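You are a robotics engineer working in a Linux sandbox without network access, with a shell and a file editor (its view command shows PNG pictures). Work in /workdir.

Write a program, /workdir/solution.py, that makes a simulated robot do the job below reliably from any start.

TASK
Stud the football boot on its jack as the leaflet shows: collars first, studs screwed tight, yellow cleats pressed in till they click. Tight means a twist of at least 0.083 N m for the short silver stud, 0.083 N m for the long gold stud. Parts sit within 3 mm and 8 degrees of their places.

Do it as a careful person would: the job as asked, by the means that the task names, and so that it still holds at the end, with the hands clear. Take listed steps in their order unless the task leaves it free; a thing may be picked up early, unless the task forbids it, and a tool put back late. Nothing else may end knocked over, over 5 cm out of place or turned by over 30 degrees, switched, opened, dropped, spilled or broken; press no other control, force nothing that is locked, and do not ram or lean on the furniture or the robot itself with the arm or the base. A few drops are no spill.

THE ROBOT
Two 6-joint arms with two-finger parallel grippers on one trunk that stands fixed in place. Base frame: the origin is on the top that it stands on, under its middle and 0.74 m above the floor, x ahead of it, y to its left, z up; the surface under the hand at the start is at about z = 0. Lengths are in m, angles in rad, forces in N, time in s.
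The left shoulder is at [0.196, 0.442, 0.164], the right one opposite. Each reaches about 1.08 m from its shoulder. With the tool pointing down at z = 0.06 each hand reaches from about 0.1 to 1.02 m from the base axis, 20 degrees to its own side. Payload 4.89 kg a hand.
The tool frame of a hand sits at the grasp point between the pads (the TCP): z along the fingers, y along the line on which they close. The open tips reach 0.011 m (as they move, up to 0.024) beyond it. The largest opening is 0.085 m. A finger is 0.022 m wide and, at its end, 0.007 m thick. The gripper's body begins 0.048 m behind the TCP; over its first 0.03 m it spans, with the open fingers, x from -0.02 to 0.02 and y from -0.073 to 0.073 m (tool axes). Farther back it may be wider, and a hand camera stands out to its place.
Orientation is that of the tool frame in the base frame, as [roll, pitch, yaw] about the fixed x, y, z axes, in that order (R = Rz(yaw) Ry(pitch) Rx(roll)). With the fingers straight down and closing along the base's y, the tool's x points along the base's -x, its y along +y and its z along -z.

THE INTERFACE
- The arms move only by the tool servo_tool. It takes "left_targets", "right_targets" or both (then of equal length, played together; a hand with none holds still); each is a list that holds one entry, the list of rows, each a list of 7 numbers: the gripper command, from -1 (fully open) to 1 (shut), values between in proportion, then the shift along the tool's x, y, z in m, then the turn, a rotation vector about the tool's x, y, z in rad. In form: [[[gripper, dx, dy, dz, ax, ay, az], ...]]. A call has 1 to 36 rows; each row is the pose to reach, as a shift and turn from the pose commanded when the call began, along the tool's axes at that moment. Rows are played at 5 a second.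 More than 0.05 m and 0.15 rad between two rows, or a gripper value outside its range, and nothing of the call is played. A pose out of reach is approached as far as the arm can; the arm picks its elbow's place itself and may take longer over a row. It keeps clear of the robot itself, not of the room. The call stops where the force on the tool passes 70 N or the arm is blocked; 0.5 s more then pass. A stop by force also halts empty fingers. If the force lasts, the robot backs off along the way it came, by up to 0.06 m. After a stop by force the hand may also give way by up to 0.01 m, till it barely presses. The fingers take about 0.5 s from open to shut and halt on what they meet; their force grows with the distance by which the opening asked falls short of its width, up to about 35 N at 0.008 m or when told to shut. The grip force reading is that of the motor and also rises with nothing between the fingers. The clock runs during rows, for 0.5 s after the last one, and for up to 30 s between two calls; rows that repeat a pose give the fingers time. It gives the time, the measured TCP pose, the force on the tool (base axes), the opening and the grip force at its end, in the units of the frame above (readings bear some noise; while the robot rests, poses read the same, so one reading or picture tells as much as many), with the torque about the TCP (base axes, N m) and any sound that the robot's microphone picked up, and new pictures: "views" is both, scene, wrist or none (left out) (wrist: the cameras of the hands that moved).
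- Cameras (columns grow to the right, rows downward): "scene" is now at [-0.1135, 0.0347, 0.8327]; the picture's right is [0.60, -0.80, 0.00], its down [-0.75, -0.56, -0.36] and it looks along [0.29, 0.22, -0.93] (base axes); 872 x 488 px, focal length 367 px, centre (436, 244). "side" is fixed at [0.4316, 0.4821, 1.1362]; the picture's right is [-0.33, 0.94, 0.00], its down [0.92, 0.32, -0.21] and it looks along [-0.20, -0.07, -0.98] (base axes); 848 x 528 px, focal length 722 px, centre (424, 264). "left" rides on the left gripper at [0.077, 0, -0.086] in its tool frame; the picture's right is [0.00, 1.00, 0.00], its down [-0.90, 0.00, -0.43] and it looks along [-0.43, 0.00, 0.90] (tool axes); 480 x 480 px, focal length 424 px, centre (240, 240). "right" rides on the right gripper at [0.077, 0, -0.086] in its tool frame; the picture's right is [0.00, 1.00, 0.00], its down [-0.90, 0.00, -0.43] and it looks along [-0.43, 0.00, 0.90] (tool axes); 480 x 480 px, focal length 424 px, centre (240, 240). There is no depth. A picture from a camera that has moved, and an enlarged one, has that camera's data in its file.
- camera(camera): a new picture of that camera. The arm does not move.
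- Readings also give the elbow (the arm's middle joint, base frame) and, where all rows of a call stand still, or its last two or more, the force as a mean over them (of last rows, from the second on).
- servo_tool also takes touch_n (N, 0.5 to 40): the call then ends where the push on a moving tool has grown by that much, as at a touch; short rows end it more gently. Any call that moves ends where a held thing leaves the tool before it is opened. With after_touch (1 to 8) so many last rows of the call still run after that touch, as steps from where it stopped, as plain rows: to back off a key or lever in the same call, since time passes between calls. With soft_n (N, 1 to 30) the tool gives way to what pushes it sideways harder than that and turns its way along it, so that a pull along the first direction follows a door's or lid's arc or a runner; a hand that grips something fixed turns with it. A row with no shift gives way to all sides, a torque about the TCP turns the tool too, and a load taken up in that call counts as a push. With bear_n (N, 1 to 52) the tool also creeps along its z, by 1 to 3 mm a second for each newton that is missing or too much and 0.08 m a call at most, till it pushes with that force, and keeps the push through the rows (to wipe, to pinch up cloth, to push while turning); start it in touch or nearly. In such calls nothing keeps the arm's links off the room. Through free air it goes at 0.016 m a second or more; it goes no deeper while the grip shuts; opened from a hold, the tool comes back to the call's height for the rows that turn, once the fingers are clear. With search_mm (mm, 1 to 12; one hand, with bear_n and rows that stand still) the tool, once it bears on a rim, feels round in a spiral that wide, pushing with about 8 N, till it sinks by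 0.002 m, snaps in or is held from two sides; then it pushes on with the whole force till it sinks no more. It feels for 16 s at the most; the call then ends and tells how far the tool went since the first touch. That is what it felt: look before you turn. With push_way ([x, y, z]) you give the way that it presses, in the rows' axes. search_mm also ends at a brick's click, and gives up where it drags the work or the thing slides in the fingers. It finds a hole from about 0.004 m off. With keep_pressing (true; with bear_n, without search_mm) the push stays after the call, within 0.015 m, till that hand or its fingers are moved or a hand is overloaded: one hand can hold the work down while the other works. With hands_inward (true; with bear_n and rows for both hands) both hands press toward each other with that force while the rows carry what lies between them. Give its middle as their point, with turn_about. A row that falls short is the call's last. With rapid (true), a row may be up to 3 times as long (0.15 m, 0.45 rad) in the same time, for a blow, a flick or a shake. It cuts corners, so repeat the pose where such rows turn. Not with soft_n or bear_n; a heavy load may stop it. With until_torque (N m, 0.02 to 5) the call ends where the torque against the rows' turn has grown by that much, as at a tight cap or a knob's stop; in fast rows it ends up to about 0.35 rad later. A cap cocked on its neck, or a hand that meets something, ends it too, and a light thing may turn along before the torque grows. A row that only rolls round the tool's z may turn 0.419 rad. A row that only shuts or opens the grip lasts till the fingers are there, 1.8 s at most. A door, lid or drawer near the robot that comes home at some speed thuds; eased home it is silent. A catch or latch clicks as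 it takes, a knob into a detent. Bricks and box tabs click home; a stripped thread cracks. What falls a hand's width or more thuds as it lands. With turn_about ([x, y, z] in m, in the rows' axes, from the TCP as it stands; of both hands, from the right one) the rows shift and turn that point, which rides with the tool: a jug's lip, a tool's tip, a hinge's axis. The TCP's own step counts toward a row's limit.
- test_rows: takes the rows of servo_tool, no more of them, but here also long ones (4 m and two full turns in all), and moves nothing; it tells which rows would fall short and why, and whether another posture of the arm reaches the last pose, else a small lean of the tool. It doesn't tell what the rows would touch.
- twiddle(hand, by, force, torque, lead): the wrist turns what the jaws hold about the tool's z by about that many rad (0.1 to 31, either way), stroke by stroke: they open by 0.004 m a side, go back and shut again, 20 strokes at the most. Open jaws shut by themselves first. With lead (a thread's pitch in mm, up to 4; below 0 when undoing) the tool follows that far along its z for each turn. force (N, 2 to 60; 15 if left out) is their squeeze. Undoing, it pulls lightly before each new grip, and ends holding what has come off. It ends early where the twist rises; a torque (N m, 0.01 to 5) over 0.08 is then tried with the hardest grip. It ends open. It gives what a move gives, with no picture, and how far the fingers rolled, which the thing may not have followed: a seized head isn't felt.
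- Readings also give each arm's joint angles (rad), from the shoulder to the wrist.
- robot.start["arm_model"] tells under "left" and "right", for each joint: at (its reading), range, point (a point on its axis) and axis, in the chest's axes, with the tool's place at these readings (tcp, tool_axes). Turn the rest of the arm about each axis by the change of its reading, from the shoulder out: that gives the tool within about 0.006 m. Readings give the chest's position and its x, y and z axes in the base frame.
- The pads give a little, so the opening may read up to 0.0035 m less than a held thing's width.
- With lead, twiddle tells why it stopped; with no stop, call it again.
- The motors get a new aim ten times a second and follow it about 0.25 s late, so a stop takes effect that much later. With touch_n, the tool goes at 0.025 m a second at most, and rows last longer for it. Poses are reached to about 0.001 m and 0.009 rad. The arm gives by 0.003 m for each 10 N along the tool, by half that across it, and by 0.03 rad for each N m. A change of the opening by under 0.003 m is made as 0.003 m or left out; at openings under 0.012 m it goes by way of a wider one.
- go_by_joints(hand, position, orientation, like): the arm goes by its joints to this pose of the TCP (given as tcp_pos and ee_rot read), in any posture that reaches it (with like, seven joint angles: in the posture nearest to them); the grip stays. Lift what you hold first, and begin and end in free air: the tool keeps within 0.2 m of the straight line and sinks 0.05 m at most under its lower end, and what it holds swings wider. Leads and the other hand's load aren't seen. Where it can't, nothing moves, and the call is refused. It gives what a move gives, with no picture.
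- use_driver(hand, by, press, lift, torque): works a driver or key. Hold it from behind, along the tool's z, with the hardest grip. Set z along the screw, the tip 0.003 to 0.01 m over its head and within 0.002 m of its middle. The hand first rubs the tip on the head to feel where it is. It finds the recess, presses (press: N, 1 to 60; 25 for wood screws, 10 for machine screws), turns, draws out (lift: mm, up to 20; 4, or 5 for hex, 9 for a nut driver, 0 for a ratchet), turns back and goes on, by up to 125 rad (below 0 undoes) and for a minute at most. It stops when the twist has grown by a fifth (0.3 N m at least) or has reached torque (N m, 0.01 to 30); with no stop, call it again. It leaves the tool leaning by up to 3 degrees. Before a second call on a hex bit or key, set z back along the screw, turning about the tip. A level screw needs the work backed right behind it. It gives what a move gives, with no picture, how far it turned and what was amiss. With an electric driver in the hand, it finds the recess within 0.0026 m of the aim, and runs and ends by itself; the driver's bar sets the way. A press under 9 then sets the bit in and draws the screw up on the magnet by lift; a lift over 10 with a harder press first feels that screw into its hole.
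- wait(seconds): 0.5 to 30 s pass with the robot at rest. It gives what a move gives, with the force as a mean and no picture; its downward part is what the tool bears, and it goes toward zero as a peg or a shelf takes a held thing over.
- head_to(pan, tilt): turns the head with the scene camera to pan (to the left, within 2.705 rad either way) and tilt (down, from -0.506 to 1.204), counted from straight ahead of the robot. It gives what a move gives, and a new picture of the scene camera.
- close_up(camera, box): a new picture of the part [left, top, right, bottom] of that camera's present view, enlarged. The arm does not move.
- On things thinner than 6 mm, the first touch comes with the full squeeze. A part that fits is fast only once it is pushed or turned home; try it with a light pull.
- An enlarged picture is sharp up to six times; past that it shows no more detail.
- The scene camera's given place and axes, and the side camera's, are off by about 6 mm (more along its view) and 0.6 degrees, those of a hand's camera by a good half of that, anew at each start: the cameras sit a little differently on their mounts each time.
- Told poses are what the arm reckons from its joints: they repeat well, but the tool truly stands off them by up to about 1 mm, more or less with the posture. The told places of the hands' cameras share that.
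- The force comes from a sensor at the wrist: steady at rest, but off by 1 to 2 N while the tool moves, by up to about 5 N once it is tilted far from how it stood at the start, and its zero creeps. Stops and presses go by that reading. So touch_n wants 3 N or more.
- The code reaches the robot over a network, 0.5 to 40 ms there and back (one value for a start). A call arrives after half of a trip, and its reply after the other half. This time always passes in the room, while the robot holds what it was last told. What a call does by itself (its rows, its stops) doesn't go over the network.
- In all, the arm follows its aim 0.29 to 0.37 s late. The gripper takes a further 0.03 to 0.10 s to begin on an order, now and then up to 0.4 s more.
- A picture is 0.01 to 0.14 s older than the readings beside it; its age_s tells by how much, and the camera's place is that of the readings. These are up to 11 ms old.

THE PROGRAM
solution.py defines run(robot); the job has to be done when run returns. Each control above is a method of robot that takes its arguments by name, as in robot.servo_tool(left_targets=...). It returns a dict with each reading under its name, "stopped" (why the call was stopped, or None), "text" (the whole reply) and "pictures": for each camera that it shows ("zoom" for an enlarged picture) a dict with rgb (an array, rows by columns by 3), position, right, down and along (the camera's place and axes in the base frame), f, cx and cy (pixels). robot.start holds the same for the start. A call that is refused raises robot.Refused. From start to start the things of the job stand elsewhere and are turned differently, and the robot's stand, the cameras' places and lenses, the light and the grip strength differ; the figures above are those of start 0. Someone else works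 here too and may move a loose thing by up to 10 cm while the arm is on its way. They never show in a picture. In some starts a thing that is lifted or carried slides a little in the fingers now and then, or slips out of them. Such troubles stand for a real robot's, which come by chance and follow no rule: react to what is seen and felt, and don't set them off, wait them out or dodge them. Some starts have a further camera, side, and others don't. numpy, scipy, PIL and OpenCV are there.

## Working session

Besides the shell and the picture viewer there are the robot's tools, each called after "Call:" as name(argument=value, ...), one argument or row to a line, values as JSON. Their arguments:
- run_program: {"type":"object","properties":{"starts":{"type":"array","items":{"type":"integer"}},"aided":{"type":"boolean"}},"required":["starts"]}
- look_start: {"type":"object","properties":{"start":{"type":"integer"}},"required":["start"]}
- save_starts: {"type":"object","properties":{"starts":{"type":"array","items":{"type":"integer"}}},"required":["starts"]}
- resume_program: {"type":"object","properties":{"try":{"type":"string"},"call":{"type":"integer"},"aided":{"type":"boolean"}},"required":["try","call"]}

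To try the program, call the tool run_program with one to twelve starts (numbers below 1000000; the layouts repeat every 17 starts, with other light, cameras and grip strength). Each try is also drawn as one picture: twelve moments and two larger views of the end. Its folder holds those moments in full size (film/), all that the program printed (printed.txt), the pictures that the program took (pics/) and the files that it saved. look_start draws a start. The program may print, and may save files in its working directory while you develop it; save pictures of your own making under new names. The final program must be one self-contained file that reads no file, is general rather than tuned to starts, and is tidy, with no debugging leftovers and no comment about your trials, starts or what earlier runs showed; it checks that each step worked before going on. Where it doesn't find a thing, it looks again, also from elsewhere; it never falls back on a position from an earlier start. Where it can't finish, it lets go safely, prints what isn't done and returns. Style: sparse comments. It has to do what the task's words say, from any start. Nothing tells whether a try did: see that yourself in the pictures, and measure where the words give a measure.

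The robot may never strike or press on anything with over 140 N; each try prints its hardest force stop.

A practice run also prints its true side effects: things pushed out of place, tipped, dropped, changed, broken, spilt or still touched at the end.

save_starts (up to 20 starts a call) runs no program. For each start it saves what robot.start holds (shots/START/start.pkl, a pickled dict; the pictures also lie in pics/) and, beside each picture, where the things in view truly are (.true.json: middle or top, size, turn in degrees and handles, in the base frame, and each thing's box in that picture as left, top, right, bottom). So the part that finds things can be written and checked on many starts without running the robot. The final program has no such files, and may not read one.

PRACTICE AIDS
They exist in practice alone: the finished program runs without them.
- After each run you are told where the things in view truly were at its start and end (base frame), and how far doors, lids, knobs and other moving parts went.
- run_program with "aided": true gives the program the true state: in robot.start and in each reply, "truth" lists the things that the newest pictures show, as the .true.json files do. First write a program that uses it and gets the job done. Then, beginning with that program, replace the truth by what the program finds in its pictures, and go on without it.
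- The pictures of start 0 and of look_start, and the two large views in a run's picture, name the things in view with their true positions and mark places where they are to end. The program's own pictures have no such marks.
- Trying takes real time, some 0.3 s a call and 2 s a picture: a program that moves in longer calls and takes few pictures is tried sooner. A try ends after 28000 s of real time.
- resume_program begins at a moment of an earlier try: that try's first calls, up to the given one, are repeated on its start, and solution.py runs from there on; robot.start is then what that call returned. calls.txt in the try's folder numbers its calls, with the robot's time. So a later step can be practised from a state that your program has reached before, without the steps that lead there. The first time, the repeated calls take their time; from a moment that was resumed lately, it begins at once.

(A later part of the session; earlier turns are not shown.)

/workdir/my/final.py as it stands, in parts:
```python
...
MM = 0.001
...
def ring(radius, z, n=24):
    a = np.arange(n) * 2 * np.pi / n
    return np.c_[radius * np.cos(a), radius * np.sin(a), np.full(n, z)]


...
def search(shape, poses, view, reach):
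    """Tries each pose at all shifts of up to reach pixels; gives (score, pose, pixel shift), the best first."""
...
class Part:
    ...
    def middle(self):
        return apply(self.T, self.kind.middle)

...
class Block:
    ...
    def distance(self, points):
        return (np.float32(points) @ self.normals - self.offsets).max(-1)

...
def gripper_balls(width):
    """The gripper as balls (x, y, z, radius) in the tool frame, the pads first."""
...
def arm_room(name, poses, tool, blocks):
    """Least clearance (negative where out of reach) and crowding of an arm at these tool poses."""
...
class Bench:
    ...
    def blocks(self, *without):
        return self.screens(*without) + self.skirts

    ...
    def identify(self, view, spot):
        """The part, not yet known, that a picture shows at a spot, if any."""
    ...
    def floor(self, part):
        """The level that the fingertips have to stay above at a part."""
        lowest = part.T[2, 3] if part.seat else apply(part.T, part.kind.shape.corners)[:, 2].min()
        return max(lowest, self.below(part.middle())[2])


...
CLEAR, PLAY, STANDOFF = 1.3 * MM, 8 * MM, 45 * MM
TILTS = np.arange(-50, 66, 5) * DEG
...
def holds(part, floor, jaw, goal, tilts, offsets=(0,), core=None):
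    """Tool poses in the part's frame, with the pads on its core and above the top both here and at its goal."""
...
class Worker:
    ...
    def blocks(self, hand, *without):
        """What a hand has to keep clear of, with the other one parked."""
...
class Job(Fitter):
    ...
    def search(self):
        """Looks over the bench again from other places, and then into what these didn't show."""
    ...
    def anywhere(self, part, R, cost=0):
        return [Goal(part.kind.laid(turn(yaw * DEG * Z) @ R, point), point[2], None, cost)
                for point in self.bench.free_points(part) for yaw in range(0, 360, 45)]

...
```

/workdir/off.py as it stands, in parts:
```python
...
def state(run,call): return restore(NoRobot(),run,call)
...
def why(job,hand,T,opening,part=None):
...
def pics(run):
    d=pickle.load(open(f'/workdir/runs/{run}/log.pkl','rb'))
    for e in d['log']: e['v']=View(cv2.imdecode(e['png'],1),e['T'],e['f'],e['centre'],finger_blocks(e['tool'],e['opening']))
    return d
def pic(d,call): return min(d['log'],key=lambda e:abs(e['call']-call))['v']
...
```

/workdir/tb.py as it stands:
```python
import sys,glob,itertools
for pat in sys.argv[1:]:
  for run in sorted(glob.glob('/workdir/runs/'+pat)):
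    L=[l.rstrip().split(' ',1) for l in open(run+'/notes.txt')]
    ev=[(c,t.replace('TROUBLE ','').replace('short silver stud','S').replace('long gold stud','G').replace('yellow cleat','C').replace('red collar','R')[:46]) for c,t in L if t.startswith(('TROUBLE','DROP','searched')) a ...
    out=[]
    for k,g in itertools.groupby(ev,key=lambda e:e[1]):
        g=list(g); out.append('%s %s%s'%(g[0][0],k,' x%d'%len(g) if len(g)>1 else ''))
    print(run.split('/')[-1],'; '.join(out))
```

Call:
run_program(
  starts=[40,41,42,43,44,45,46,47,49,50,51,52],
  aided=true,
)

```text
start 40: the program ran to its end; ended at 2313 s after 1523 calls; force stops 0; side effects: none; picture: runs/031_start40/film.png
truly, at the start (base frame, m): red stud collar middle [0.306, 0.404, 0.012], turned -92.0 degrees; red stud collar middle [0.308, 0.452, 0.012], turned -97.0 degrees; red stud collar middle [0.306, 0.491, 0.012], turned -83.0 degrees; red stud collar middle [0.345, 0.39, 0.02], turned -90.0 degrees; red stud collar middle [0.345, 0.44, 0.02], turned -90.0 degrees; red stud collar middle [0.345, 0.49, 0.02], turned -90.0 degrees; short silver stud middle [0.286, 0.098, 0.006], turned 74.0 degrees; short silver stud middle [0.239, 0.127, 0.006], turned -64.0 degrees; short silver stud middle [0.135, 0.005, 0.006], turned -78.0 degrees; short silver stud middle [0.208, 0.061, 0.006], turned -43.0 degrees; long gold stud middle [0.403, 0.092, 0.006], turned -122.0 degrees; long gold stud middle [0.588, -0.049, 0.006], turned -27.0 degrees; yellow cleat middle [0.45, 0.034, 0.004], turned 79.0 degrees; yellow cleat middle [0.366, -0.156, 0.004], turned -46.0 degrees; leaflet middle [0.59, 0.219, 0.133], turned -89.0 degrees
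truly, at the end (base frame, m): red stud collar middle [0.381, 0.174, 0.122], turned -44.0 degrees; red stud collar middle [0.335, 0.124, 0.122], turned 147.0 degrees; red stud collar middle [0.378, 0.124, 0.122], turned 162.0 degrees; red stud collar middle [0.329, 0.174, 0.122], turned -156.0 degrees; red stud collar middle [0.372, 0.284, 0.122], turned -104.0 degrees; red stud collar middle [0.338, 0.284, 0.122], turned -125.0 degrees; short silver stud middle [0.381, 0.174, 0.125], turned 108.0 degrees; short silver stud middle [0.336, 0.124, 0.125], turned -159.0 degrees; short silver stud middle [0.329, 0.174, 0.125], turned 157.0 degrees; short silver stud middle [0.379, 0.124, 0.125], turned 22.0 degrees; long gold stud middle [0.338, 0.284, 0.128], turned -158.0 degrees; long gold stud middle [0.372, 0.284, 0.128], turned 20.0 degrees; yellow cleat middle [0.359, 0.094, 0.121], turned -91.0 degrees; yellow cleat middle [0.356, 0.149, 0.121], turned -91.0 degrees
The boot is studded.
troubles 0 calls 1523

start 41: the program ran to its end; ended at 2147 s after 1307 calls; force stops 0; side effects: none; picture: runs/031_start41/film.png
truly, at the start (base frame, m): red stud collar middle [0.285, 0.19, 0.02], turned -90.0 degrees; red stud collar middle [0.299, 0.235, 0.016], turned -125.0 degrees; red stud collar middle [0.305, 0.289, 0.012], turned -87.0 degrees; red stud collar middle [0.345, 0.19, 0.02], turned -90.0 degrees; red stud collar middle [0.345, 0.24, 0.02], turned -90.0 degrees; red stud collar middle [0.345, 0.29, 0.02], turned -90.0 degrees; short silver stud middle [0.212, -0.116, 0.006], turned 57.0 degrees; short silver stud middle [0.423, -0.424, 0.006], turned -72.0 degrees; short silver stud middle [0.188, -0.344, 0.006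], turned -48.0 degrees; short silver stud middle [0.215, 0.014, 0.006], turned 163.0 degrees; long gold stud middle [0.125, -0.154, 0.006], turned -24.0 degrees; long gold stud middle [0.547, -0.272, 0.006], turned 92.0 degrees; yellow cleat middle [0.467, -0.204, 0.004], turned -136.0 degrees; yellow cleat middle [0.302, -0.113, 0.004], turned -85.0 degrees; leaflet middle [0.564, 0.096, 0.133], turned -93.0 degrees
truly, at the end (base frame, m): red stud collar middle [0.329, -0.026, 0.122], turned -55.0 degrees; red stud collar middle [0.378, -0.076, 0.122], turned 157.0 degrees; red stud collar middle [0.432, 0.075, 0.004], turned 123.0 degrees; red stud collar middle [0.381, -0.025, 0.122], turned -161.0 degrees; red stud collar middle [0.372, 0.084, 0.122], turned -97.0 degrees; red stud collar middle [0.338, 0.084, 0.122], turned -95.0 degrees; short silver stud middle [0.379, -0.076, 0.125], turned -131.0 degrees; short silver stud middle [0.381, -0.026, 0.125], turned -128.0 degrees; short silver stud middle [0.329, -0.026, 0.125], turned -39.0 degrees; short silver stud middle [0.285, -0.29, 0.016], turned 14.0 degrees; long gold stud middle [0.372, 0.084, 0.128], turned 141.0 degrees; long gold stud middle [0.338, 0.084, 0.128], turned 144.0 degrees; yellow cleat middle [0.356, -0.051, 0.121], turned 90.0 degrees; yellow cleat middle [0.359, -0.106, 0.121], turned 90.0 degrees
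Held up: stopped in row 16 (right hand): the held thing left the tool; the commanded pose is now the measured one
Held up: stopped in row 3 (left hand): the held thing left the tool; the commanded pose is now the measured one
Held up: a red collar is out of reach
Held up: a red collar is out of reach
Held up: a red collar is out of reach
Not done: 1 of 6 red collars, 1 of 4 short silver studs
troubles 5 calls 1307

start 42: the program ran to its end; ended at 2422 s after 1503 calls; force stops 0; side effects: none; picture: runs/031_start42/film.png
truly, at the start (base frame, m): red stud collar middle [0.332, 0.354, 0.016], turned -95.0 degrees; red stud collar middle [0.335, 0.39, 0.02], turned -90.0 degrees; red stud collar middle [0.348, 0.442, 0.016], turned -90.0 degrees; red stud collar middle [0.395, 0.34, 0.02], turned -90.0 degrees; red stud collar middle [0.376, 0.383, 0.012], turned -73.0 degrees; red stud collar middle [0.395, 0.44, 0.02], turned -90.0 degrees; short silver stud middle [0.209, 0.091, 0.006], turned 10.0 degrees; short silver stud middle [0.283, -0.237, 0.006], turned -43.0 degrees; short silver stud middle [0.275, -0.195, 0.006], turned 87.0 degrees; short silver stud middle [0.355, -0.189, 0.006], turned -107.0 degrees; long gold stud middle [0.223, -0.173, 0.006], turned 8.0 degrees; long gold stud middle [0.511, -0.194, 0.006], turned 165.0 degrees; yellow cleat middle [0.542, -0.016, 0.004], turned 115.0 degrees; yellow cleat middle [0.619, -0.067, 0.004], turned 152.0 degrees; leaflet middle [0.586, 0.238, 0.133], turned -97.0 degrees
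truly, at the end (base frame, m): red stud collar middle [0.428, 0.074, 0.122], turned -106.0 degrees; red stud collar middle [0.431, 0.124, 0.122], turned 37.0 degrees; red stud collar middle [0.379, 0.124, 0.122], turned -10.0 degrees; red stud collar middle [0.388, 0.234, 0.122], turned -71.0 degrees; red stud collar middle [0.386, 0.074, 0.122], turned 19.0 degrees; red stud collar middle [0.422, 0.234, 0.122], turned -102.0 degrees; short silver stud middle [0.379, 0.124, 0.125], turned 109.0 degrees; short silver stud middle [0.431, 0.124, 0.125], turned -72.0 degrees; short silver stud middle [0.386, 0.074, 0.125], turned 171.0 degrees; short silver stud middle [0.429, 0.074, 0.125], turned 141.0 degrees; long gold stud middle [0.388, 0.234, 0.128], turned 23.0 degrees; long gold stud middle [0.422, 0.234, 0.128], turned -103.0 degrees; yellow cleat middle [0.406, 0.099, 0.121], turned -91.0 degrees; yellow cleat middle [0.409, 0.044, 0.121], turned -90.0 degrees
Held up: the fingers missed a red collar
Held up: stopped in row 23 (left hand): the held thing left the tool; the commanded pose is now the measured one
The boot is studded.
troubles 2 calls 1503

start 43: the program ran to its end; ended at 2182 s after 1398 calls; force stops 0; side effects: none; picture: runs/031_start43/film.png
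truly, at the start (base frame, m): red stud collar middle [0.355, 0.395, 0.012], turned -85.0 degrees; red stud collar middle [0.335, 0.44, 0.02], turned -90.0 degrees; red stud collar middle [0.353, 0.48, 0.012], turned -86.0 degrees; red stud collar middle [0.395, 0.39, 0.02], turned -90.0 degrees; red stud collar middle [0.399, 0.453, 0.016], turned -90.0 degrees; red stud collar middle [0.395, 0.49, 0.02], turned -90.0 degrees; short silver stud middle [0.34, 0.17, 0.006], turned 163.0 degrees; short silver stud middle [0.205, -0.118, 0.006], turned 141.0 degrees; short silver stud middle [0.57, -0.094, 0.006], turned 176.0 degrees; short silver stud middle [0.209, -0.005, 0.006], turned 76.0 degrees; long gold stud middle [0.507, -0.156, 0.006], turned 1.0 degrees; long gold stud middle [0.466, 0.098, 0.006], turned -119.0 degrees; yellow cleat middle [0.512, -0.106, 0.004], turned -35.0 degrees; yellow cleat middle [0.503, -0.055, 0.004], turned 25.0 degrees; leaflet middle [0.621, 0.192, 0.133], turned -94.0 degrees
truly, at the end (base frame, m): red stud collar middle [0.431, 0.174, 0.122], turned -12.0 degrees; red stud collar middle [0.388, 0.284, 0.122], turned -170.0 degrees; red stud collar middle [0.429, 0.124, 0.122], turned -159.0 degrees; red stud collar middle [0.385, 0.123, 0.122], turned -104.0 degrees; red stud collar middle [0.379, 0.174, 0.122], turned -83.0 degrees; red stud collar middle [0.422, 0.284, 0.122], turned -161.0 degrees; short silver stud middle [0.379, 0.174, 0.125], turned 111.0 degrees; short silver stud middle [0.429, 0.124, 0.125], turned 21.0 degrees; short silver stud middle [0.386, 0.124, 0.125], turned 50.0 degrees; short silver stud middle [0.431, 0.174, 0.125], turned 173.0 degrees; long gold stud middle [0.422, 0.284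, 0.128], turned 81.0 degrees; long gold stud middle [0.388, 0.284, 0.128], turned -114.0 degrees; yellow cleat middle [0.406, 0.149, 0.121], turned -90.0 degrees; yellow cleat middle [0.409, 0.094, 0.121], turned -89.0 degrees
Held up: a long gold stud is not where it should be
Held up: stopped in row 4 (left hand): the held thing left the tool; the commanded pose is now the measured one
Held up: stopped in row 9 (left hand): the held thing left the tool; the commanded pose is now the measured one
Held up: a cleat does not click
The boot is studded.
troubles 4 calls 1398

start 44: the program ran to its end; ended at 2348 s after 1415 calls; force stops 0; side effects: none; picture: runs/031_start44/film.png
truly, at the start (base frame, m): red stud collar middle [0.335, 0.49, 0.02], turned -90.0 degrees; red stud collar middle [0.349, 0.541, 0.016], turned -88.0 degrees; red stud collar middle [0.352, 0.585, 0.012], turned -91.0 degrees; red stud collar middle [0.397, 0.503, 0.016], turned -85.0 degrees; red stud collar middle [0.395, 0.538, 0.02], turned -88.0 degrees; red stud collar middle [0.393, 0.576, 0.016], turned -94.0 degrees; short silver stud middle [0.273, 0.409, 0.006], turned 66.0 degrees; short silver stud middle [0.632, 0.055, 0.006], turned -31.0 degrees; short silver stud middle [0.469, -0.064, 0.006], turned -113.0 degrees; short silver stud middle [0.282, 0.258, 0.006], turned -120.0 degrees; long gold stud middle [0.386, -0.072, 0.006], turned -139.0 degrees; long gold stud middle [0.597, 0.003, 0.006], turned -36.0 degrees; yellow cleat middle [0.578, 0.1, 0.004], turned 150.0 degrees; yellow cleat middle [0.455, 0.035, 0.019], turned -90.0 degrees; small brush wheel middle [0.395, -0.155, 0.017], turned -90.0 degrees; steel flange middle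 [0.275, -0.18, 0.004], turned -90.0 degrees
truly, at the end (base frame, m): red stud collar middle [0.388, 0.384, 0.122], turned -148.0 degrees; red stud collar middle [0.431, 0.274, 0.122], turned -22.0 degrees; red stud collar middle [0.429, 0.224, 0.122], turned -11.0 degrees; red stud collar middle [0.379, 0.273, 0.122], turned -83.0 degrees; red stud collar middle [0.422, 0.384, 0.122], turned -40.0 degrees; red stud collar middle [0.386, 0.224, 0.122], turned -103.0 degrees; short silver stud middle [0.386, 0.224, 0.125], turned 17.0 degrees; short silver stud middle [0.379, 0.274, 0.125], turned -126.0 degrees; short silver stud middle [0.431, 0.274, 0.125], turned 154.0 degrees; short silver stud middle [0.429, 0.224, 0.125], turned 139.0 degrees; long gold stud middle [0.388, 0.384, 0.128], turned 68.0 degrees; long gold stud middle [0.422, 0.384, 0.128], turned 65.0 degrees; yellow cleat middle [0.409, 0.194, 0.121], turned -90.0 degrees; yellow cleat middle [0.406, 0.249, 0.121], turned 89.0 degrees
The boot is studded.
troubles 0 calls 1415

start 45: the program ran to its end; ended at 2586 s after 1492 calls; force stops 0; side effects: none; picture: runs/031_start45/film.png
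truly, at the start (base frame, m): red stud collar middle [0.339, 0.505, 0.015], turned -89.0 degrees; red stud collar middle [0.335, 0.54, 0.02], turned -90.0 degrees; red stud collar middle [0.335, 0.59, 0.02], turned -90.0 degrees; red stud collar middle [0.383, 0.504, 0.012], turned -81.0 degrees; red stud collar middle [0.395, 0.54, 0.02], turned -90.0 degrees; red stud collar middle [0.38, 0.579, 0.012], turned -95.0 degrees; short silver stud middle [0.288, -0.075, 0.006], turned -146.0 degrees; short silver stud middle [0.501, 0.265, 0.006], turned -65.0 degrees; short silver stud middle [0.161, 0.181, 0.006], turned -4.0 degrees; short silver stud middle [0.294, 0.343, 0.006], turned -19.0 degrees; long gold stud middle [0.583, 0.019, 0.006], turned 147.0 degrees; long gold stud middle [0.207, 0.065, 0.006], turned 88.0 degrees; yellow cleat middle [0.595, 0.089, 0.004], turned 57.0 degrees; yellow cleat middle [0.505, 0.081, 0.004], turned -49.0 degrees; small brush wheel middle [0.395, -0.155, 0.017], turned -90.0 degrees; leaflet middle [0.639, 0.389, 0.133], turned -92.0 degrees
truly, at the end (base frame, m): red stud collar middle [0.428, 0.224, 0.122], turned 173.0 degrees; red stud collar middle [0.379, 0.274, 0.122], turned -89.0 degrees; red stud collar middle [0.422, 0.384, 0.122], turned -157.0 degrees; red stud collar middle [0.431, 0.274, 0.122], turned 74.0 degrees; red stud collar middle [0.389, 0.384, 0.122], turned 3.0 degrees; red stud collar middle [0.385, 0.224, 0.122], turned 165.0 degrees; short silver stud middle [0.386, 0.224, 0.125], turned -134.0 degrees; short silver stud middle [0.379, 0.274, 0.125], turned -147.0 degrees; short silver stud middle [0.429, 0.224, 0.125], turned 51.0 degrees; short silver stud middle [0.431, 0.274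, 0.125], turned 111.0 degrees; long gold stud middle [0.388, 0.384, 0.128], turned -55.0 degrees; long gold stud middle [0.422, 0.384, 0.128], turned -54.0 degrees; yellow cleat middle [0.409, 0.194, 0.121], turned -90.0 degrees; yellow cleat middle [0.406, 0.249, 0.121], turned 91.0 degrees
Held up: no free way
Held up: no free way
Held up: the arm was held up
Held up: the fingers missed a red collar
Held up: stopped in row 14 (left hand): the held thing left the tool; the commanded pose is now the measured one
Held up: a red collar is not where it should be
Held up: a red collar is not where it should be
Held up: stopped in row 5 (left hand): the held thing left the tool; the commanded pose is now the measured one
Held up: stopped in row 5 (left hand): the held thing left the tool; the commanded pose is now the measured one
The boot is studded.
troubles 9 calls 1492

start 46: the program ran to its end; ended at 2288 s after 1390 calls; force stops 0; side effects: none; picture: runs/031_start46/film.png
truly, at the start (base frame, m): red stud collar middle [0.235, 0.34, 0.02], turned -90.0 degrees; red stud collar middle [0.234, 0.391, 0.02], turned -89.0 degrees; red stud collar middle [0.235, 0.44, 0.02], turned -90.0 degrees; red stud collar middle [0.295, 0.34, 0.02], turned -90.0 degrees; red stud collar middle [0.276, 0.391, 0.012], turned -87.0 degrees; red stud collar middle [0.295, 0.44, 0.02], turned -90.0 degrees; short silver stud middle [0.394, 0.182, 0.006], turned -113.0 degrees; short silver stud middle [0.043, -0.095, 0.006], turned -16.0 degrees; short silver stud middle [0.443, -0.17, 0.006], turned 12.0 degrees; short silver stud middle [0.09, -0.201, 0.006], turned 67.0 degrees; long gold stud middle [0.519, -0.093, 0.006], turned -85.0 degrees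; long gold stud middle [0.377, 0.095, 0.006], turned -173.0 degrees; yellow cleat middle [0.451, -0.122, 0.004], turned 131.0 degrees; yellow cleat middle [0.374, 0.037, 0.004], turned 29.0 degrees; leaflet middle [0.531, 0.152, 0.133], turned -89.0 degrees
truly, at the end (base frame, m): red stud collar middle [0.279, 0.124, 0.122], turned 7.0 degrees; red stud collar middle [0.285, 0.074, 0.122], turned -143.0 degrees; red stud collar middle [0.331, 0.124, 0.122], turned -11.0 degrees; red stud collar middle [0.322, 0.234, 0.122], turned -129.0 degrees; red stud collar middle [0.328, 0.074, 0.122], turned 159.0 degrees; red stud collar middle [0.288, 0.234, 0.122], turned -101.0 degrees; short silver stud middle [0.279, 0.124, 0.125], turned -158.0 degrees; short silver stud middle [0.286, 0.074, 0.125], turned -157.0 degrees; short silver stud middle [0.329, 0.074, 0.125], turned -129.0 degrees; short silver stud middle [0.331, 0.124, 0.125], turned 110.0 degrees; long gold stud middle [0.288, 0.234, 0.128], turned -100.0 degrees; long gold stud middle [0.322, 0.234, 0.128], turned 23.0 degrees; yellow cleat middle [0.309, 0.044, 0.121], turned -90.0 degrees; yellow cleat middle [0.306, 0.099, 0.121], turned -91.0 degrees
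The boot is studded.
troubles 0 calls 1390

start 47: the program ran to its end; ended at 2170 s after 1387 calls; force stops 0; side effects: none; picture: runs/031_start47/film.png
truly, at the start (base frame, m): red stud collar middle [0.337, 0.304, 0.016], turned -93.0 degrees; red stud collar middle [0.335, 0.34, 0.02], turned -90.0 degrees; red stud collar middle [0.35, 0.392, 0.016], turned -84.0 degrees; red stud collar middle [0.378, 0.291, 0.012], turned -93.0 degrees; red stud collar middle [0.382, 0.341, 0.016], turned -98.0 degrees; red stud collar middle [0.395, 0.39, 0.02], turned -90.0 degrees; short silver stud middle [0.274, -0.182, 0.006], turned 167.0 degrees; short silver stud middle [0.261, 0.077, 0.006], turned -151.0 degrees; short silver stud middle [0.282, 0.123, 0.006], turned 129.0 degrees; short silver stud middle [0.395, -0.27, 0.006], turned -53.0 degrees; long gold stud middle [0.349, 0.03, 0.006], turned 26.0 degrees; long gold stud middle [0.217, -0.231, 0.006], turned 72.0 degrees; yellow cleat middle [0.516, 0.009, 0.004], turned 36.0 degrees; yellow cleat middle [0.481, 0.065, 0.004], turned -88.0 degrees; leaflet middle [0.639, 0.1, 0.133], turned -90.0 degrees; small brush wheel middle [0.395, -0.355, 0.017], turned -90.0 degrees
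truly, at the end (base frame, m): red stud collar middle [0.379, 0.074, 0.122], turned -98.0 degrees; red stud collar middle [0.388, 0.184, 0.122], turned -42.0 degrees; red stud collar middle [0.386, 0.024, 0.122], turned -100.0 degrees; red stud collar middle [0.431, 0.074, 0.122], turned 3.0 degrees; red stud collar middle [0.429, 0.024, 0.122], turned 179.0 degrees; red stud collar middle [0.422, 0.184, 0.122], turned -101.0 degrees; short silver stud middle [0.379, 0.074, 0.125], turned 113.0 degrees; short silver stud middle [0.431, 0.074, 0.125], turned 114.0 degrees; short silver stud middle [0.429, 0.024, 0.125], turned 170.0 degrees; short silver stud middle [0.386, 0.024, 0.125], turned -162.0 degrees; long gold stud middle [0.422, 0.184, 0.128], turned -158.0 degrees; long gold stud middle [0.388, 0.184, 0.128], turned -156.0 degrees; yellow cleat middle [0.406, 0.049, 0.121], turned -90.0 degrees; yellow cleat middle [0.409, -0.006, 0.121], turned -90.0 degrees
Held up: the fingers missed a red collar
The boot is studded.
troubles 1 calls 1387

start 49: the program ran to its end; ended at 2226 s after 1406 calls; force stops 0; side effects: none; picture: runs/031_start49/film.png
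truly, at the start (base frame, m): red stud collar middle [0.352, 0.293, 0.012], turned -84.0 degrees; red stud collar middle [0.335, 0.34, 0.02], turned -90.0 degrees; red stud collar middle [0.348, 0.39, 0.016], turned -89.0 degrees; red stud collar middle [0.395, 0.29, 0.02], turned -90.0 degrees; red stud collar middle [0.379, 0.352, 0.012], turned -96.0 degrees; red stud collar middle [0.395, 0.39, 0.02], turned -90.0 degrees; short silver stud middle [0.263, -0.178, 0.006], turned 78.0 degrees; short silver stud middle [0.239, 0.079, 0.006], turned 27.0 degrees; short silver stud middle [0.567, -0.262, 0.006], turned 133.0 degrees; short silver stud middle [0.612, -0.046, 0.006], turned 16.0 degrees; long gold stud middle [0.269, -0.051, 0.006], turned -85.0 degrees; long gold stud middle [0.407, -0.251, 0.006], turned -91.0 degrees; yellow cleat middle [0.634, -0.088, 0.004], turned -47.0 degrees; yellow cleat middle [0.524, -0.058, 0.004], turned 148.0 degrees; leaflet middle [0.597, 0.225, 0.133], turned -88.0 degrees
truly, at the end (base frame, m): red stud collar middle [0.428, 0.024, 0.122], turned 2.0 degrees; red stud collar middle [0.431, 0.074, 0.122], turned 174.0 degrees; red stud collar middle [0.379, 0.074, 0.122], turned -13.0 degrees; red stud collar middle [0.388, 0.184, 0.122], turned -142.0 degrees; red stud collar middle [0.385, 0.024, 0.122], turned -149.0 degrees; red stud collar middle [0.422, 0.184, 0.122], turned -142.0 degrees; short silver stud middle [0.429, 0.024, 0.125], turned 135.0 degrees; short silver stud middle [0.379, 0.074, 0.125], turned 106.0 degrees; short silver stud middle [0.386, 0.024, 0.125], turned 107.0 degrees; short silver stud middle [0.431, 0.074, 0.125], turned 64.0 degrees; long gold stud middle [0.388, 0.184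, 0.128], turned -8.0 degrees; long gold stud middle [0.422, 0.184, 0.128], turned 76.0 degrees; yellow cleat middle [0.406, 0.049, 0.121], turned -90.0 degrees; yellow cleat middle [0.409, -0.006, 0.121], turned -90.0 degrees
Held up: a short silver stud is not where it should be
The boot is studded.
troubles 2 calls 1406

start 50: the program ran to its end; ended at 2321 s after 1420 calls; force stops 0; side effects: none; picture: runs/031_start50/film.png
truly, at the start (base frame, m): red stud collar middle [0.335, 0.44, 0.02], turned -90.0 degrees; red stud collar middle [0.335, 0.49, 0.02], turned -90.0 degrees; red stud collar middle [0.351, 0.527, 0.012], turned -88.0 degrees; red stud collar middle [0.395, 0.441, 0.02], turned -86.0 degrees; red stud collar middle [0.376, 0.487, 0.012], turned -116.0 degrees; red stud collar middle [0.395, 0.54, 0.02], turned -90.0 degrees; short silver stud middle [0.429, -0.095, 0.006], turned 116.0 degrees; short silver stud middle [0.228, -0.001, 0.006], turned 82.0 degrees; short silver stud middle [0.303, -0.113, 0.006], turned 37.0 degrees; short silver stud middle [0.319, 0.213, 0.006], turned 54.0 degrees; long gold stud middle [0.183, -0.053, 0.006], turned -178.0 degrees; long gold stud middle [0.22, 0.052, 0.006], turned -54.0 degrees; yellow cleat middle [0.442, 0.126, 0.004], turned 60.0 degrees; yellow cleat middle [0.49, 0.2, 0.004], turned -166.0 degrees; leaflet middle [0.639, 0.25, 0.133], turned -90.0 degrees
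truly, at the end (base frame, m): red stud collar middle [0.431, 0.224, 0.122], turned -98.0 degrees; red stud collar middle [0.379, 0.224, 0.122], turned -58.0 degrees; red stud collar middle [0.429, 0.174, 0.122], turned -161.0 degrees; red stud collar middle [0.421, 0.334, 0.122], turned -143.0 degrees; red stud collar middle [0.386, 0.174, 0.122], turned 161.0 degrees; red stud collar middle [0.388, 0.334, 0.122], turned -103.0 degrees; short silver stud middle [0.379, 0.224, 0.125], turned 106.0 degrees; short silver stud middle [0.429, 0.174, 0.125], turned 49.0 degrees; short silver stud middle [0.386, 0.174, 0.125], turned -101.0 degrees; short silver stud middle [0.431, 0.224, 0.125], turned 110.0 degrees; long gold stud middle [0.388, 0.334, 0.128], turned 79.0 degrees; long gold stud middle [0.422, 0.334, 0.128], turned 18.0 degrees; yellow cleat middle [0.406, 0.199, 0.121], turned -89.0 degrees; yellow cleat middle [0.409, 0.144, 0.121], turned 90.0 degrees
Held up: the fingers missed a short silver stud
Held up: a short silver stud is not where it should be
Held up: stopped in row 19 (left hand): the held thing left the tool; the commanded pose is now the measured one
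Held up: stopped in row 4 (left hand): the arm was blocked (forearm on something outside); the commanded pose is now the measured one
Held up: stopped in row 6 (right hand): the held thing left the tool; the commanded pose is now the measured one
The boot is studded.
troubles 5 calls 1420

start 51: the program ran to its end; ended at 2261 s after 1530 calls; force stops 0; side effects: none; picture: runs/031_start51/film.png
truly, at the start (base frame, m): red stud collar middle [0.286, 0.404, 0.016], turned -81.0 degrees; red stud collar middle [0.306, 0.453, 0.012], turned -93.0 degrees; red stud collar middle [0.285, 0.49, 0.02], turned -90.0 degrees; red stud collar middle [0.345, 0.39, 0.02], turned -90.0 degrees; red stud collar middle [0.345, 0.44, 0.02], turned -90.0 degrees; red stud collar middle [0.345, 0.49, 0.02], turned -90.0 degrees; short silver stud middle [0.235, 0.091, 0.006], turned 105.0 degrees; short silver stud middle [0.136, -0.002, 0.006], turned -148.0 degrees; short silver stud middle [0.468, -0.047, 0.006], turned 132.0 degrees; short silver stud middle [0.461, 0.07, 0.006], turned -128.0 degrees; long gold stud middle [0.184, -0.067, 0.006], turned 13.0 degrees; long gold stud middle [0.269, 0.183, 0.006], turned -58.0 degrees; yellow cleat middle [0.304, 0.138, 0.004], turned -119.0 degrees; yellow cleat middle [0.418, 0.098, 0.004], turned -178.0 degrees; leaflet middle [0.589, 0.199, 0.133], turned -90.0 degrees
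truly, at the end (base frame, m): red stud collar middle [0.335, 0.124, 0.122], turned 109.0 degrees; red stud collar middle [0.378, 0.124, 0.122], turned 123.0 degrees; red stud collar middle [0.329, 0.174, 0.122], turned -8.0 degrees; red stud collar middle [0.381, 0.174, 0.122], turned -62.0 degrees; red stud collar middle [0.371, 0.284, 0.122], turned -102.0 degrees; red stud collar middle [0.338, 0.283, 0.122], turned -98.0 degrees; short silver stud middle [0.336, 0.124, 0.125], turned 85.0 degrees; short silver stud middle [0.329, 0.174, 0.125], turned -67.0 degrees; short silver stud middle [0.381, 0.174, 0.125], turned 145.0 degrees; short silver stud middle [0.379, 0.124, 0.125], turned 5.0 degrees; long gold stud middle [0.372, 0.284, 0.128], turned 23.0 degrees; long gold stud middle [0.338, 0.284, 0.128], turned 19.0 degrees; yellow cleat middle [0.359, 0.094, 0.121], turned -90.0 degrees; yellow cleat middle [0.356, 0.149, 0.121], turned -90.0 degrees
Held up: the fingers missed a short silver stud
The boot is studded.
troubles 1 calls 1530

start 52: the program ran to its end; ended at 2322 s after 1474 calls; force stops 0; side effects: none; picture: runs/031_start52/film.png
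truly, at the start (base frame, m): red stud collar middle [0.335, 0.44, 0.02], turned -90.0 degrees; red stud collar middle [0.344, 0.475, 0.012], turned -87.0 degrees; red stud collar middle [0.335, 0.54, 0.02], turned -90.0 degrees; red stud collar middle [0.395, 0.44, 0.02], turned -90.0 degrees; red stud collar middle [0.395, 0.49, 0.02], turned -90.0 degrees; red stud collar middle [0.378, 0.538, 0.012], turned -100.0 degrees; short silver stud middle [0.249, 0.316, 0.006], turned 136.0 degrees; short silver stud middle [0.197, 0.023, 0.006], turned 56.0 degrees; short silver stud middle [0.456, -0.128, 0.006], turned -2.0 degrees; short silver stud middle [0.16, -0.037, 0.006], turned -94.0 degrees; long gold stud middle [0.272, 0.266, 0.006], turned 172.0 degrees; long gold stud middle [0.209, 0.162, 0.006], turned 48.0 degrees; yellow cleat middle [0.498, 0.207, 0.004], turned -109.0 degrees; yellow cleat middle [0.376, 0.135, 0.004], turned 146.0 degrees; small brush wheel middle [0.395, -0.205, 0.017], turned -90.0 degrees; leaflet middle [0.635, 0.234, 0.133], turned -90.0 degrees
truly, at the end (base frame, m): red stud collar middle [0.431, 0.224, 0.122], turned -73.0 degrees; red stud collar middle [0.428, 0.174, 0.122], turned 52.0 degrees; red stud collar middle [0.379, 0.224, 0.122], turned -38.0 degrees; red stud collar middle [0.388, 0.334, 0.122], turned -140.0 degrees; red stud collar middle [0.421, 0.334, 0.122], turned -145.0 degrees; red stud collar middle [0.386, 0.174, 0.122], turned 172.0 degrees; short silver stud middle [0.429, 0.174, 0.125], turned -45.0 degrees; short silver stud middle [0.379, 0.224, 0.125], turned 96.0 degrees; short silver stud middle [0.431, 0.224, 0.125], turned -135.0 degrees; short silver stud middle [0.385, 0.174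, 0.125], turned -86.0 degrees; long gold stud middle [0.388, 0.334, 0.128], turned -159.0 degrees; long gold stud middle [0.422, 0.334, 0.128], turned 136.0 degrees; yellow cleat middle [0.406, 0.199, 0.121], turned 91.0 degrees; yellow cleat middle [0.409, 0.144, 0.121], turned -90.0 degrees
Held up: the fingers missed a short silver stud
The boot is studded.
troubles 1 calls 1474
```

```bash
cd /workdir; python3 tb.py '031*' | cut -c1-700; grep -n -B12 -A8 "is out of reach" runs/031_start41/notes.txt | cut -c1-160 | head -60; grep -h screwed runs/031*/notes.txt | cut -d' ' -f3- | awk '{print $1}' | tr '\n' ' '
```

```text
031_start40 
031_start41 246 stopped in row 16 (right hand): the held thing; 445 stopped in row 3 (left hand): the held thing l; 478 searched 0; 478 a R is out of reach x3
031_start42 401 the fingers missed a R; 432 stopped in row 23 (left hand): the held thing 
031_start43 156 a G is not where it should be; 293 stopped in row 4 (left hand): the held thing l; 345 stopped in row 9 (left hand): the held thing l; 1358 a cleat does not click
031_start44 
031_start45 129 no free way x2; 210 the arm was held up; 330 the fingers missed a R; 393 stopped in row 14 (left hand): the held thing ; 435 a R is not where it should be x2; 450 stopped in row 5 (left hand): the held thing l x2
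031_start46 
031_start47 361 the fingers missed a R
031_start49 188 a S is not where it should be
031_start50 118 the fingers missed a S; 125 a S is not where it should be; 186 stopped in row 19 (left hand): the held thing ; 289 stopped in row 4 (left hand): the arm was bloc; 365 stopped in row 6 (right hand): the held thing 
031_start51 118 the fingers missed a S
031_start52 132 the fingers missed a S
193-437 recheck red col [91.,31.,74.,42.] [-0.1,-0.7,0.] 3.79
194-441 pick left cost 4.88 tilt 3.65 w 19.60 18.00 [0.9,0.2,1.2]
195-444 hold 0.87 [0.,0.1,0.] [-0.9,1.5,-0.2] 18.00
196-444 seat 0.95 [-0.,-0.2,-0.1]
197-445 TROUBLE stopped in row 3 (left hand): the held thing left the tool; the commanded pose is now the 
198-446 STATE  t 815.30
199-456 STATE  t 832.00
200-477 resync 1.31
201-478 found red col [432.,75.5,3.5] lean 0.13 False
202-478 searched 0
203-478 STATE  t 871.50
204-478 --- red collar [432.,75.5,3.5] relay 0
205:478 TROUBLE a red collar is out of reach
206-478 STATE  t 871.50
207-479 found red col [432.1,75.5,3.5] lean 0.18 False
208-479 STATE  t 871.50
209-479 --- red collar [432.1,75.5,3.5] relay 0
210:479 TROUBLE a red collar is out of reach
211-479 STATE  t 871.50
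212-480 found red col [432.1,75.5,3.5] lean 0.12 False
213-480 STATE  t 871.50
214-480 --- red collar [432.1,75.5,3.5] relay 0
215:480 TROUBLE a red collar is out of reach
216-480 STATE  t 871.50
217-481 found red col [432.,75.5,3.5] lean 0.15 False
218-481 STATE  t 871.50
219-481 === fit short silver stud False
220-484 recheck short s [74.,21.,-2.,5.] [0.1,-0.6,0.] 0.09
221-488 pick right cost 3.10 tilt 0.00 w 12.99 12.80 [-0.2,-0.6,0.2]
222-491 hold 0.77 [0.2,0.1,0.1] [-0.3,1.3,-0.6] 12.80
223-491 seat 0.96 [0.2,0.1,0.1]
[93.3,90.,110.,100.,113.3,93.3] [113.3,90.,100.,96.7,103.3,116.7] [106.7,86.7,106.7,106.7,86.7,116.7] [113.3,100.,80.,120.,90.,100.] [110.,96.7,86.7,113.3,100.,96.7] [103.3,96.7,123.3,126.7] [123.3,120.,90.,106.7] [106.7,83.3,100.,126.7,96.7,116.7] [70.,113.3,143.3,123.3] [110.,146.7,100.] [113.3,93.3,113.3,133.3] [103.3,96.7,106.7,110.,136.7] [106.7,96.7,103.3,106.7,100.,106.7] [116.7,103.3,86.7,120.] [116.7,106.7,93.3,126.7] [113.3,116.7,126.7] [116.7,93.3,116.7,100.,130.] [113.3,106.7,100.,140.] [123.3,110.,106.7] [106.7,110.,120.] [103.3,103.3,123.3,133.3] [113.3,136.7,116.7] [123.3,116.7,136.7] [100.,90.,106.7,126.7,106.7] [116.7,123.3,103.3] [90.,103.3,110.,96.7,113.3,120.] [120.,96.7,96.7,103.3,90.,110.] [110.,120.,110.] [116.7,106.7,106.7,126.7] [120.,116.7,96.7,126.7] [96.7,120.,103.3,100.,120.] [143.3,126.7,110.] [136.7,103.3,96.7] [120.,96.7,136.7] [130.,136.7,120.] [126.7,140.,130.] [90.,93.3,96.7,103.3,120.,123.3] [123.3,103.3,120.] [126.7,123.3,130.] [113.3,120.,100.,106.7] [150.,116.7,123.3] [123.3,130.,83.3] [110.,103.3,83.3,123.3] [146.7,110.,146.7] [96.7,113.3,113.3,106.7,120.] [116.7,103.3,123.3] [113.3,116.7,140.] [166.7,116.7,146.7] [136.7,96.7,140.] [130.,126.7,133.3] [120.,123.3,133.3] [133.3,136.7,123.3] [136.7,153.3,136.7] [123.3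,116.7,126.7] [93.3,110.,126.7,93.3,116.7] [96.7,130.,123.3] [123.3,130.,123.3] [113.3,113.3,113.3] [103.3,116.7,150.] [116.7,110.,86.7,126.7] [130.,130.,110.] [90.,70.,90.,96.7,100.,130.] [116.7,140.,96.7] [130.,86.7,120.] [100.,103.3,106.7,113.3,113.3,120.] [116.7,123.3,100.] [126.7,113.3,113.3] [106.7,96.7,100.,100.,103.3,113.3] [110.,100.,100.,113.3,106.7,130.] [96.7,96.7,106.7,106.7,113.3,120.] [130.,103.3,120.] 
```

```bash
cd /workdir && cat > dg.py <<'EOF'
from off import *
import collections
job=state('031_start41',478); b=job.bench
part=[p for p in b.parts if p.seat is None]
if not part:
    d=pics('031_start41'); part=[b.identify(pic(d,479),np.array([.432,.0755,.006]))]
part=part[0]; print(part.T[:3,3],b.boot[:3,3])
for o in b.others+b.skirts: print(o.low,o.high,o.distance(part.middle())/MM)
goals=job.anywhere(part,part.T[:3,:3])
for h in job.hands:
  rows=[]
  for jaw in ring(1,0,24):
    j=part.T[:3,:3].T@jaw
    w=np.ptp(part.kind.shape.corners@j)
    for c,g in holds(part,b.floor(part),j,goals[0],TILTS,offsets=[0,-.0085,.0085]):
        T=part.T@g; least=arm_room(h.name,[T],gripper_balls(w+PLAY),job.blocks(h,part))[0][0]
        rows.append((least,jaw,T,w))
  rows.sort(key=lambda r:-r[0])
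  for least,jaw,T,w in rows[:10]: print(h.name,round(least/MM,1),jaw.round(2),T[:3,2].round(2),T[:3,0].round(2),why(job,h,T,w+PLAY,part))
EOF
python3 dg.py
```

```text
[ 0.4321  0.0755 -0.    ] [0.3553 0.0104 0.    ]
[ 0.4496 -0.1254 -0.003 ] [0.6698 0.3187 0.2682] 26.95751
[ 0.4894 -0.7832 -0.003 ] [ 0.6901 -0.5117  0.268 ] 588.7953
[ 0.6901 -1.5     0.    ] [0.9901 1.5    1.5   ] 258.00668
[ 0.3207 -0.481  -0.005 ] [ 0.3718 -0.4276  0.0426] 509.4149
[ 0.3881 -0.6126 -0.005 ] [ 0.4514 -0.5561  0.0675] 631.5949
[ 0.13   -1.6596  0.    ] [ 1.     -0.6596  0.28  ] 735.0762
[0.13 0.66 0.  ] [1.   1.66 0.28] 584.488
[ 0.3069 -0.5075 -0.002 ] [ 0.3987 -0.4003  0.0396] 475.8216
[ 0.3911 -0.6096 -0.002 ] [ 0.4484 -0.5591  0.0645] 634.5949
right 1.1 [-0.71  0.71  0.  ] [-0.18 -0.18 -0.97] [-0.68 -0.68  0.26] table:b0:2 fix17:b85:3 fix22:b41:1
right 1.1 [0.71 0.71 0.  ] [-0.18  0.18 -0.97] [-0.68  0.68  0.26] table:b0:2 fix22:b63:1
right 0.9 [-0.87  0.5   0.  ] [-0.13 -0.22 -0.97] [-0.48 -0.84  0.26] table:b0:2 fix22:b41:1 other0:b62:3
right 0.9 [ 0.87 -0.5   0.  ] [-0.13 -0.22 -0.97] [ 0.48  0.84 -0.26] table:b4:2 fix22:b62:1 other0:b41:3
right 0.7 [-0.71  0.71  0.  ] [-0.24 -0.24 -0.94] [-0.66 -0.66  0.34] table:b0:2 fix22:b5:1
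right 0.5 [0.87 0.5  0.  ] [-0.17  0.3  -0.94] [-0.47  0.81  0.34] table:b0:2 fix16:b73:1 fix22:b25:1 other0:b51:3
right 0.5 [0.71 0.71 0.  ] [-0.24  0.24 -0.94] [-0.66  0.66  0.34] table:b0:2 fix22:b25:1 other0:b59:0
right 0.5 [-0.87  0.5   0.  ] [-0.17 -0.3  -0.94] [-0.47 -0.81  0.34] table:b0:2 fix22:b5:0 other0:b73:2
right 0.3 [0.87 0.5  0.  ] [-0.21  0.37 -0.91] [-0.45  0.78  0.42] table:b0:2 fix16:b73:1 fix22:b25:0 other0:b51:0
right 0.2 [-0.97  0.26  0.  ] [-0.11 -0.41 -0.91] [-0.23 -0.88  0.42] table:b0:2 fix17:b50:2 fix22:b40:0 other0:b73:1
left 1.3 [ 0.71 -0.71  0.  ] [-0.06 -0.06 -1.  ] [ 0.7   0.7  -0.09] table:b4:2 fix22:b62:1 other0:b85:3
left 1.1 [-0.71  0.71  0.  ] [-0.18 -0.18 -0.97] [-0.68 -0.68  0.26] table:b0:2 fix17:b85:3 fix22:b41:1
left 1.1 [0.71 0.71 0.  ] [-0.18  0.18 -0.97] [-0.68  0.68  0.26] table:b0:2 fix22:b63:1
left 0.9 [-0.87  0.5   0.  ] [-0.13 -0.22 -0.97] [-0.48 -0.84  0.26] table:b0:2 fix22:b41:1 other0:b62:3
left 0.9 [ 0.87 -0.5   0.  ] [-0.13 -0.22 -0.97] [ 0.48  0.84 -0.26] table:b4:2 fix22:b62:1 other0:b41:3
left 0.7 [-0.71  0.71  0.  ] [-0.24 -0.24 -0.94] [-0.66 -0.66  0.34] table:b0:2 fix22:b5:1
left 0.5 [0.87 0.5  0.  ] [-0.17  0.3  -0.94] [-0.47  0.81  0.34] table:b0:2 fix16:b73:1 fix22:b25:1 other0:b51:3
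left 0.5 [0.71 0.71 0.  ] [-0.24  0.24 -0.94] [-0.66  0.66  0.34] table:b0:2 fix22:b25:1 other0:b59:0
left 0.5 [-0.87  0.5   0.  ] [-0.17 -0.3  -0.94] [-0.47 -0.81  0.34] table:b0:2 fix22:b5:0 other0:b73:2
left 0.3 [0.87 0.5  0.  ] [-0.21  0.37 -0.91] [-0.45  0.78  0.42] table:b0:2 fix16:b73:1 fix22:b25:0 other0:b51:0
```

View /workdir/runs/031_start41/film.png

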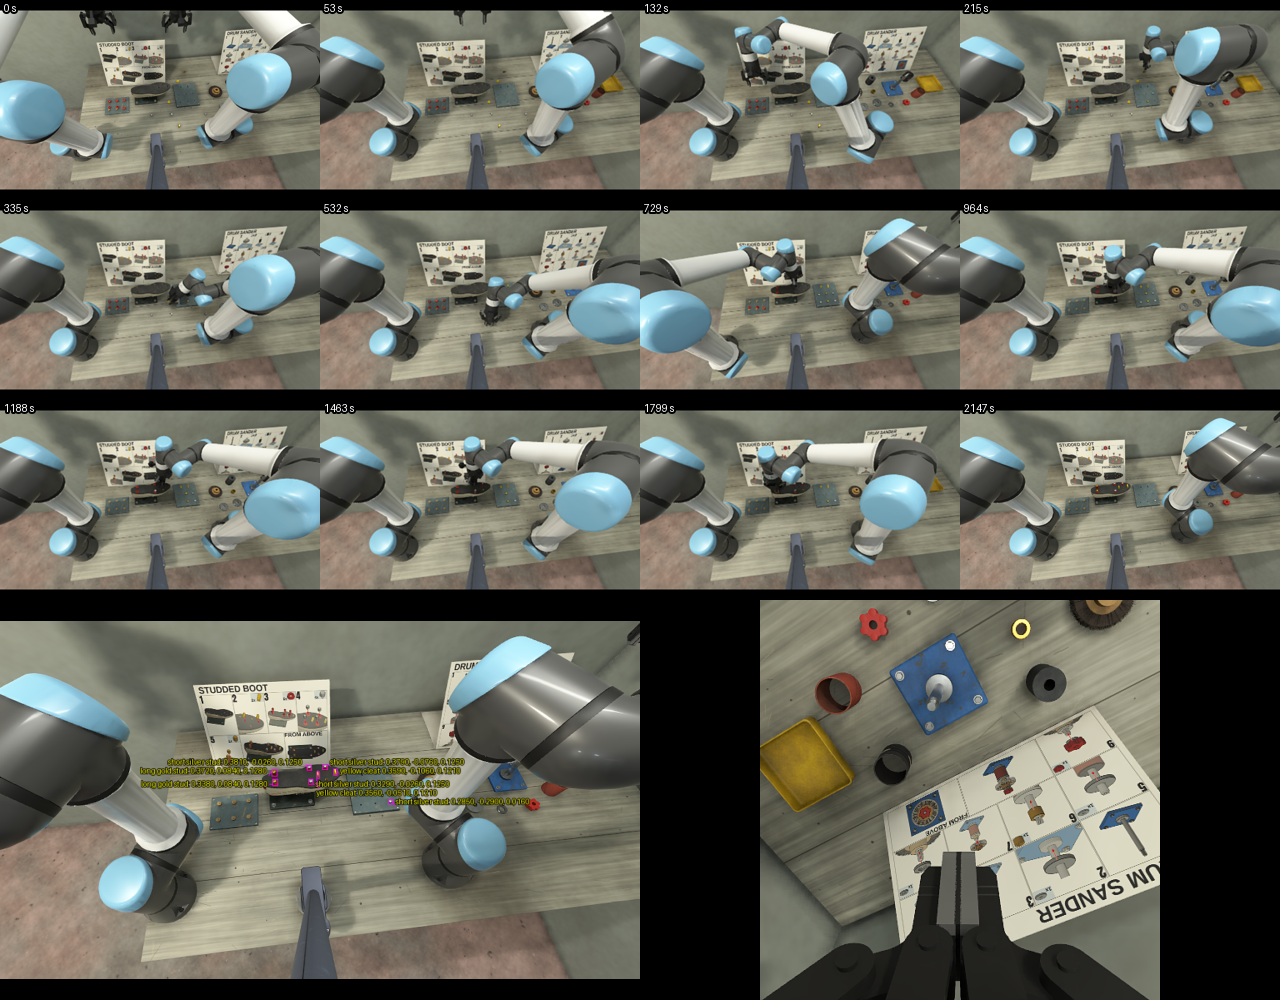

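```bash
cd /workdir && cat > dr.py <<'EOF'
from off import *
import glob,re,os
rows=[]
for run in sorted(glob.glob('runs/02[346]_*')+glob.glob('runs/031_*')):
    L=[l.rstrip().split(' ',1) for l in open(run+'/notes.txt')]
    states=sorted(int(f.split('_')[-1][:-4]) for f in glob.glob(run+'/state_*.pkl'))
    try: job=state(run[5:],states[-1])
    except Exception as e: print(run,e); continue
    if not job.bench: continue
    boot=job.bench.boot[:3,3]/MM
    for i,(c,t) in enumerate(L):
        if 'dropped on purpose' in t or 'held thing left' in t or 'the held thing' in t:
            nxt=next((u for _,u in L[i+1:] if u.startswith('found')),None)
            if not nxt: continue
            p=np.array(eval(re.search(r'\[.*?\]',nxt).group()))
            d=p-boot
            if abs(d[0])<170 and -170<d[1]<200: rows.append((run[5:],c,nxt[6:13],d.round(),nxt.split('lean')[1]))
            else: rows.append(None)
print(len(rows))
for r in rows:
    if r: print(*r)
EOF
python3 dr.py
```

```text
118
024_start27 402 red col [-97. -46.   3.]  170.50 False
024_start29 262 short s [77.  2.  6.]  90.00 False
024_start29 388 short s [ -94. -123.    6.]  90.00 False
024_start29 402 short s [ -24. -159.    6.]  90.00 False
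026_start34 106 short s [-126. -105.    6.]  90.00 False
026_start35 495 red col [ 21. 131.   4.]  0.14 False
026_start35 518 red col [ 21. 131.   4.]  0.14 False
026_start35 576 red col [ 21. 131.   4.]  0.14 False
026_start35 1090 short s [  62. -100.    7.]  90.00 False
026_start35 1329 short s [-142.   -6.    7.]  90.00 False
026_start35 1428 short s [ -43. -146.   11.]  180.00 False
026_start35 1737 short s [-21. -83.   7.]  90.00 False
026_start36 884 short s [-157.  -81.    7.]  90.00 False
026_start36 1429 short s [ 80. -48.   7.]  90.00 False
026_start36 1444 short s [ 126. -105.    7.]  90.00 False
026_start36 1488 long go [36.  8. 25.]  0.00 False
026_start38 495 yellow  [ 12. -99.   4.]  90.00 False
026_start38 521 short s [  70. -145.    6.]  90.00 False
026_start38 647 yellow  [ 11. -99.   4.]  90.00 False
026_start39 169 long go [  40. -130.    7.]  90.00 False
026_start39 384 red col [ -3.  97. 122.]  165.72 False
026_start39 406 red col [ -3.  97. 122.]  165.72 False
026_start39 430 red col [-34. 179.  12.]  176.09 False
026_start39 453 red col [-75. 142.   8.]  31.10 False
026_start39 563 red col [ -31. -108.    4.]  1.20 False
026_start39 2124 long go [ 18. -65. 125.]  90.00 False
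026_start48 475 short s [  47. -145.    6.]  90.00 False
026_start48 581 red col [130. 136.   3.]  172.47 False
026_start48 659 red col [130. 136.   3.]  172.47 False
026_start48 693 red col [130. 136.   3.]  174.58 False
026_start48 838 red col [ 52. -57.   3.]  171.74 False
026_start48 1113 short s [-143. -127.    6.]  90.00 False
031_start41 445 red col [77. 65.  3.]  0.13 False
031_start42 432 red col [-84.  57.   4.]  177.49 False
031_start43 345 red col [-20. 134.   4.]  0.05 False
031_start45 393 red col [ 32. -62. 122.]  169.42 False
```

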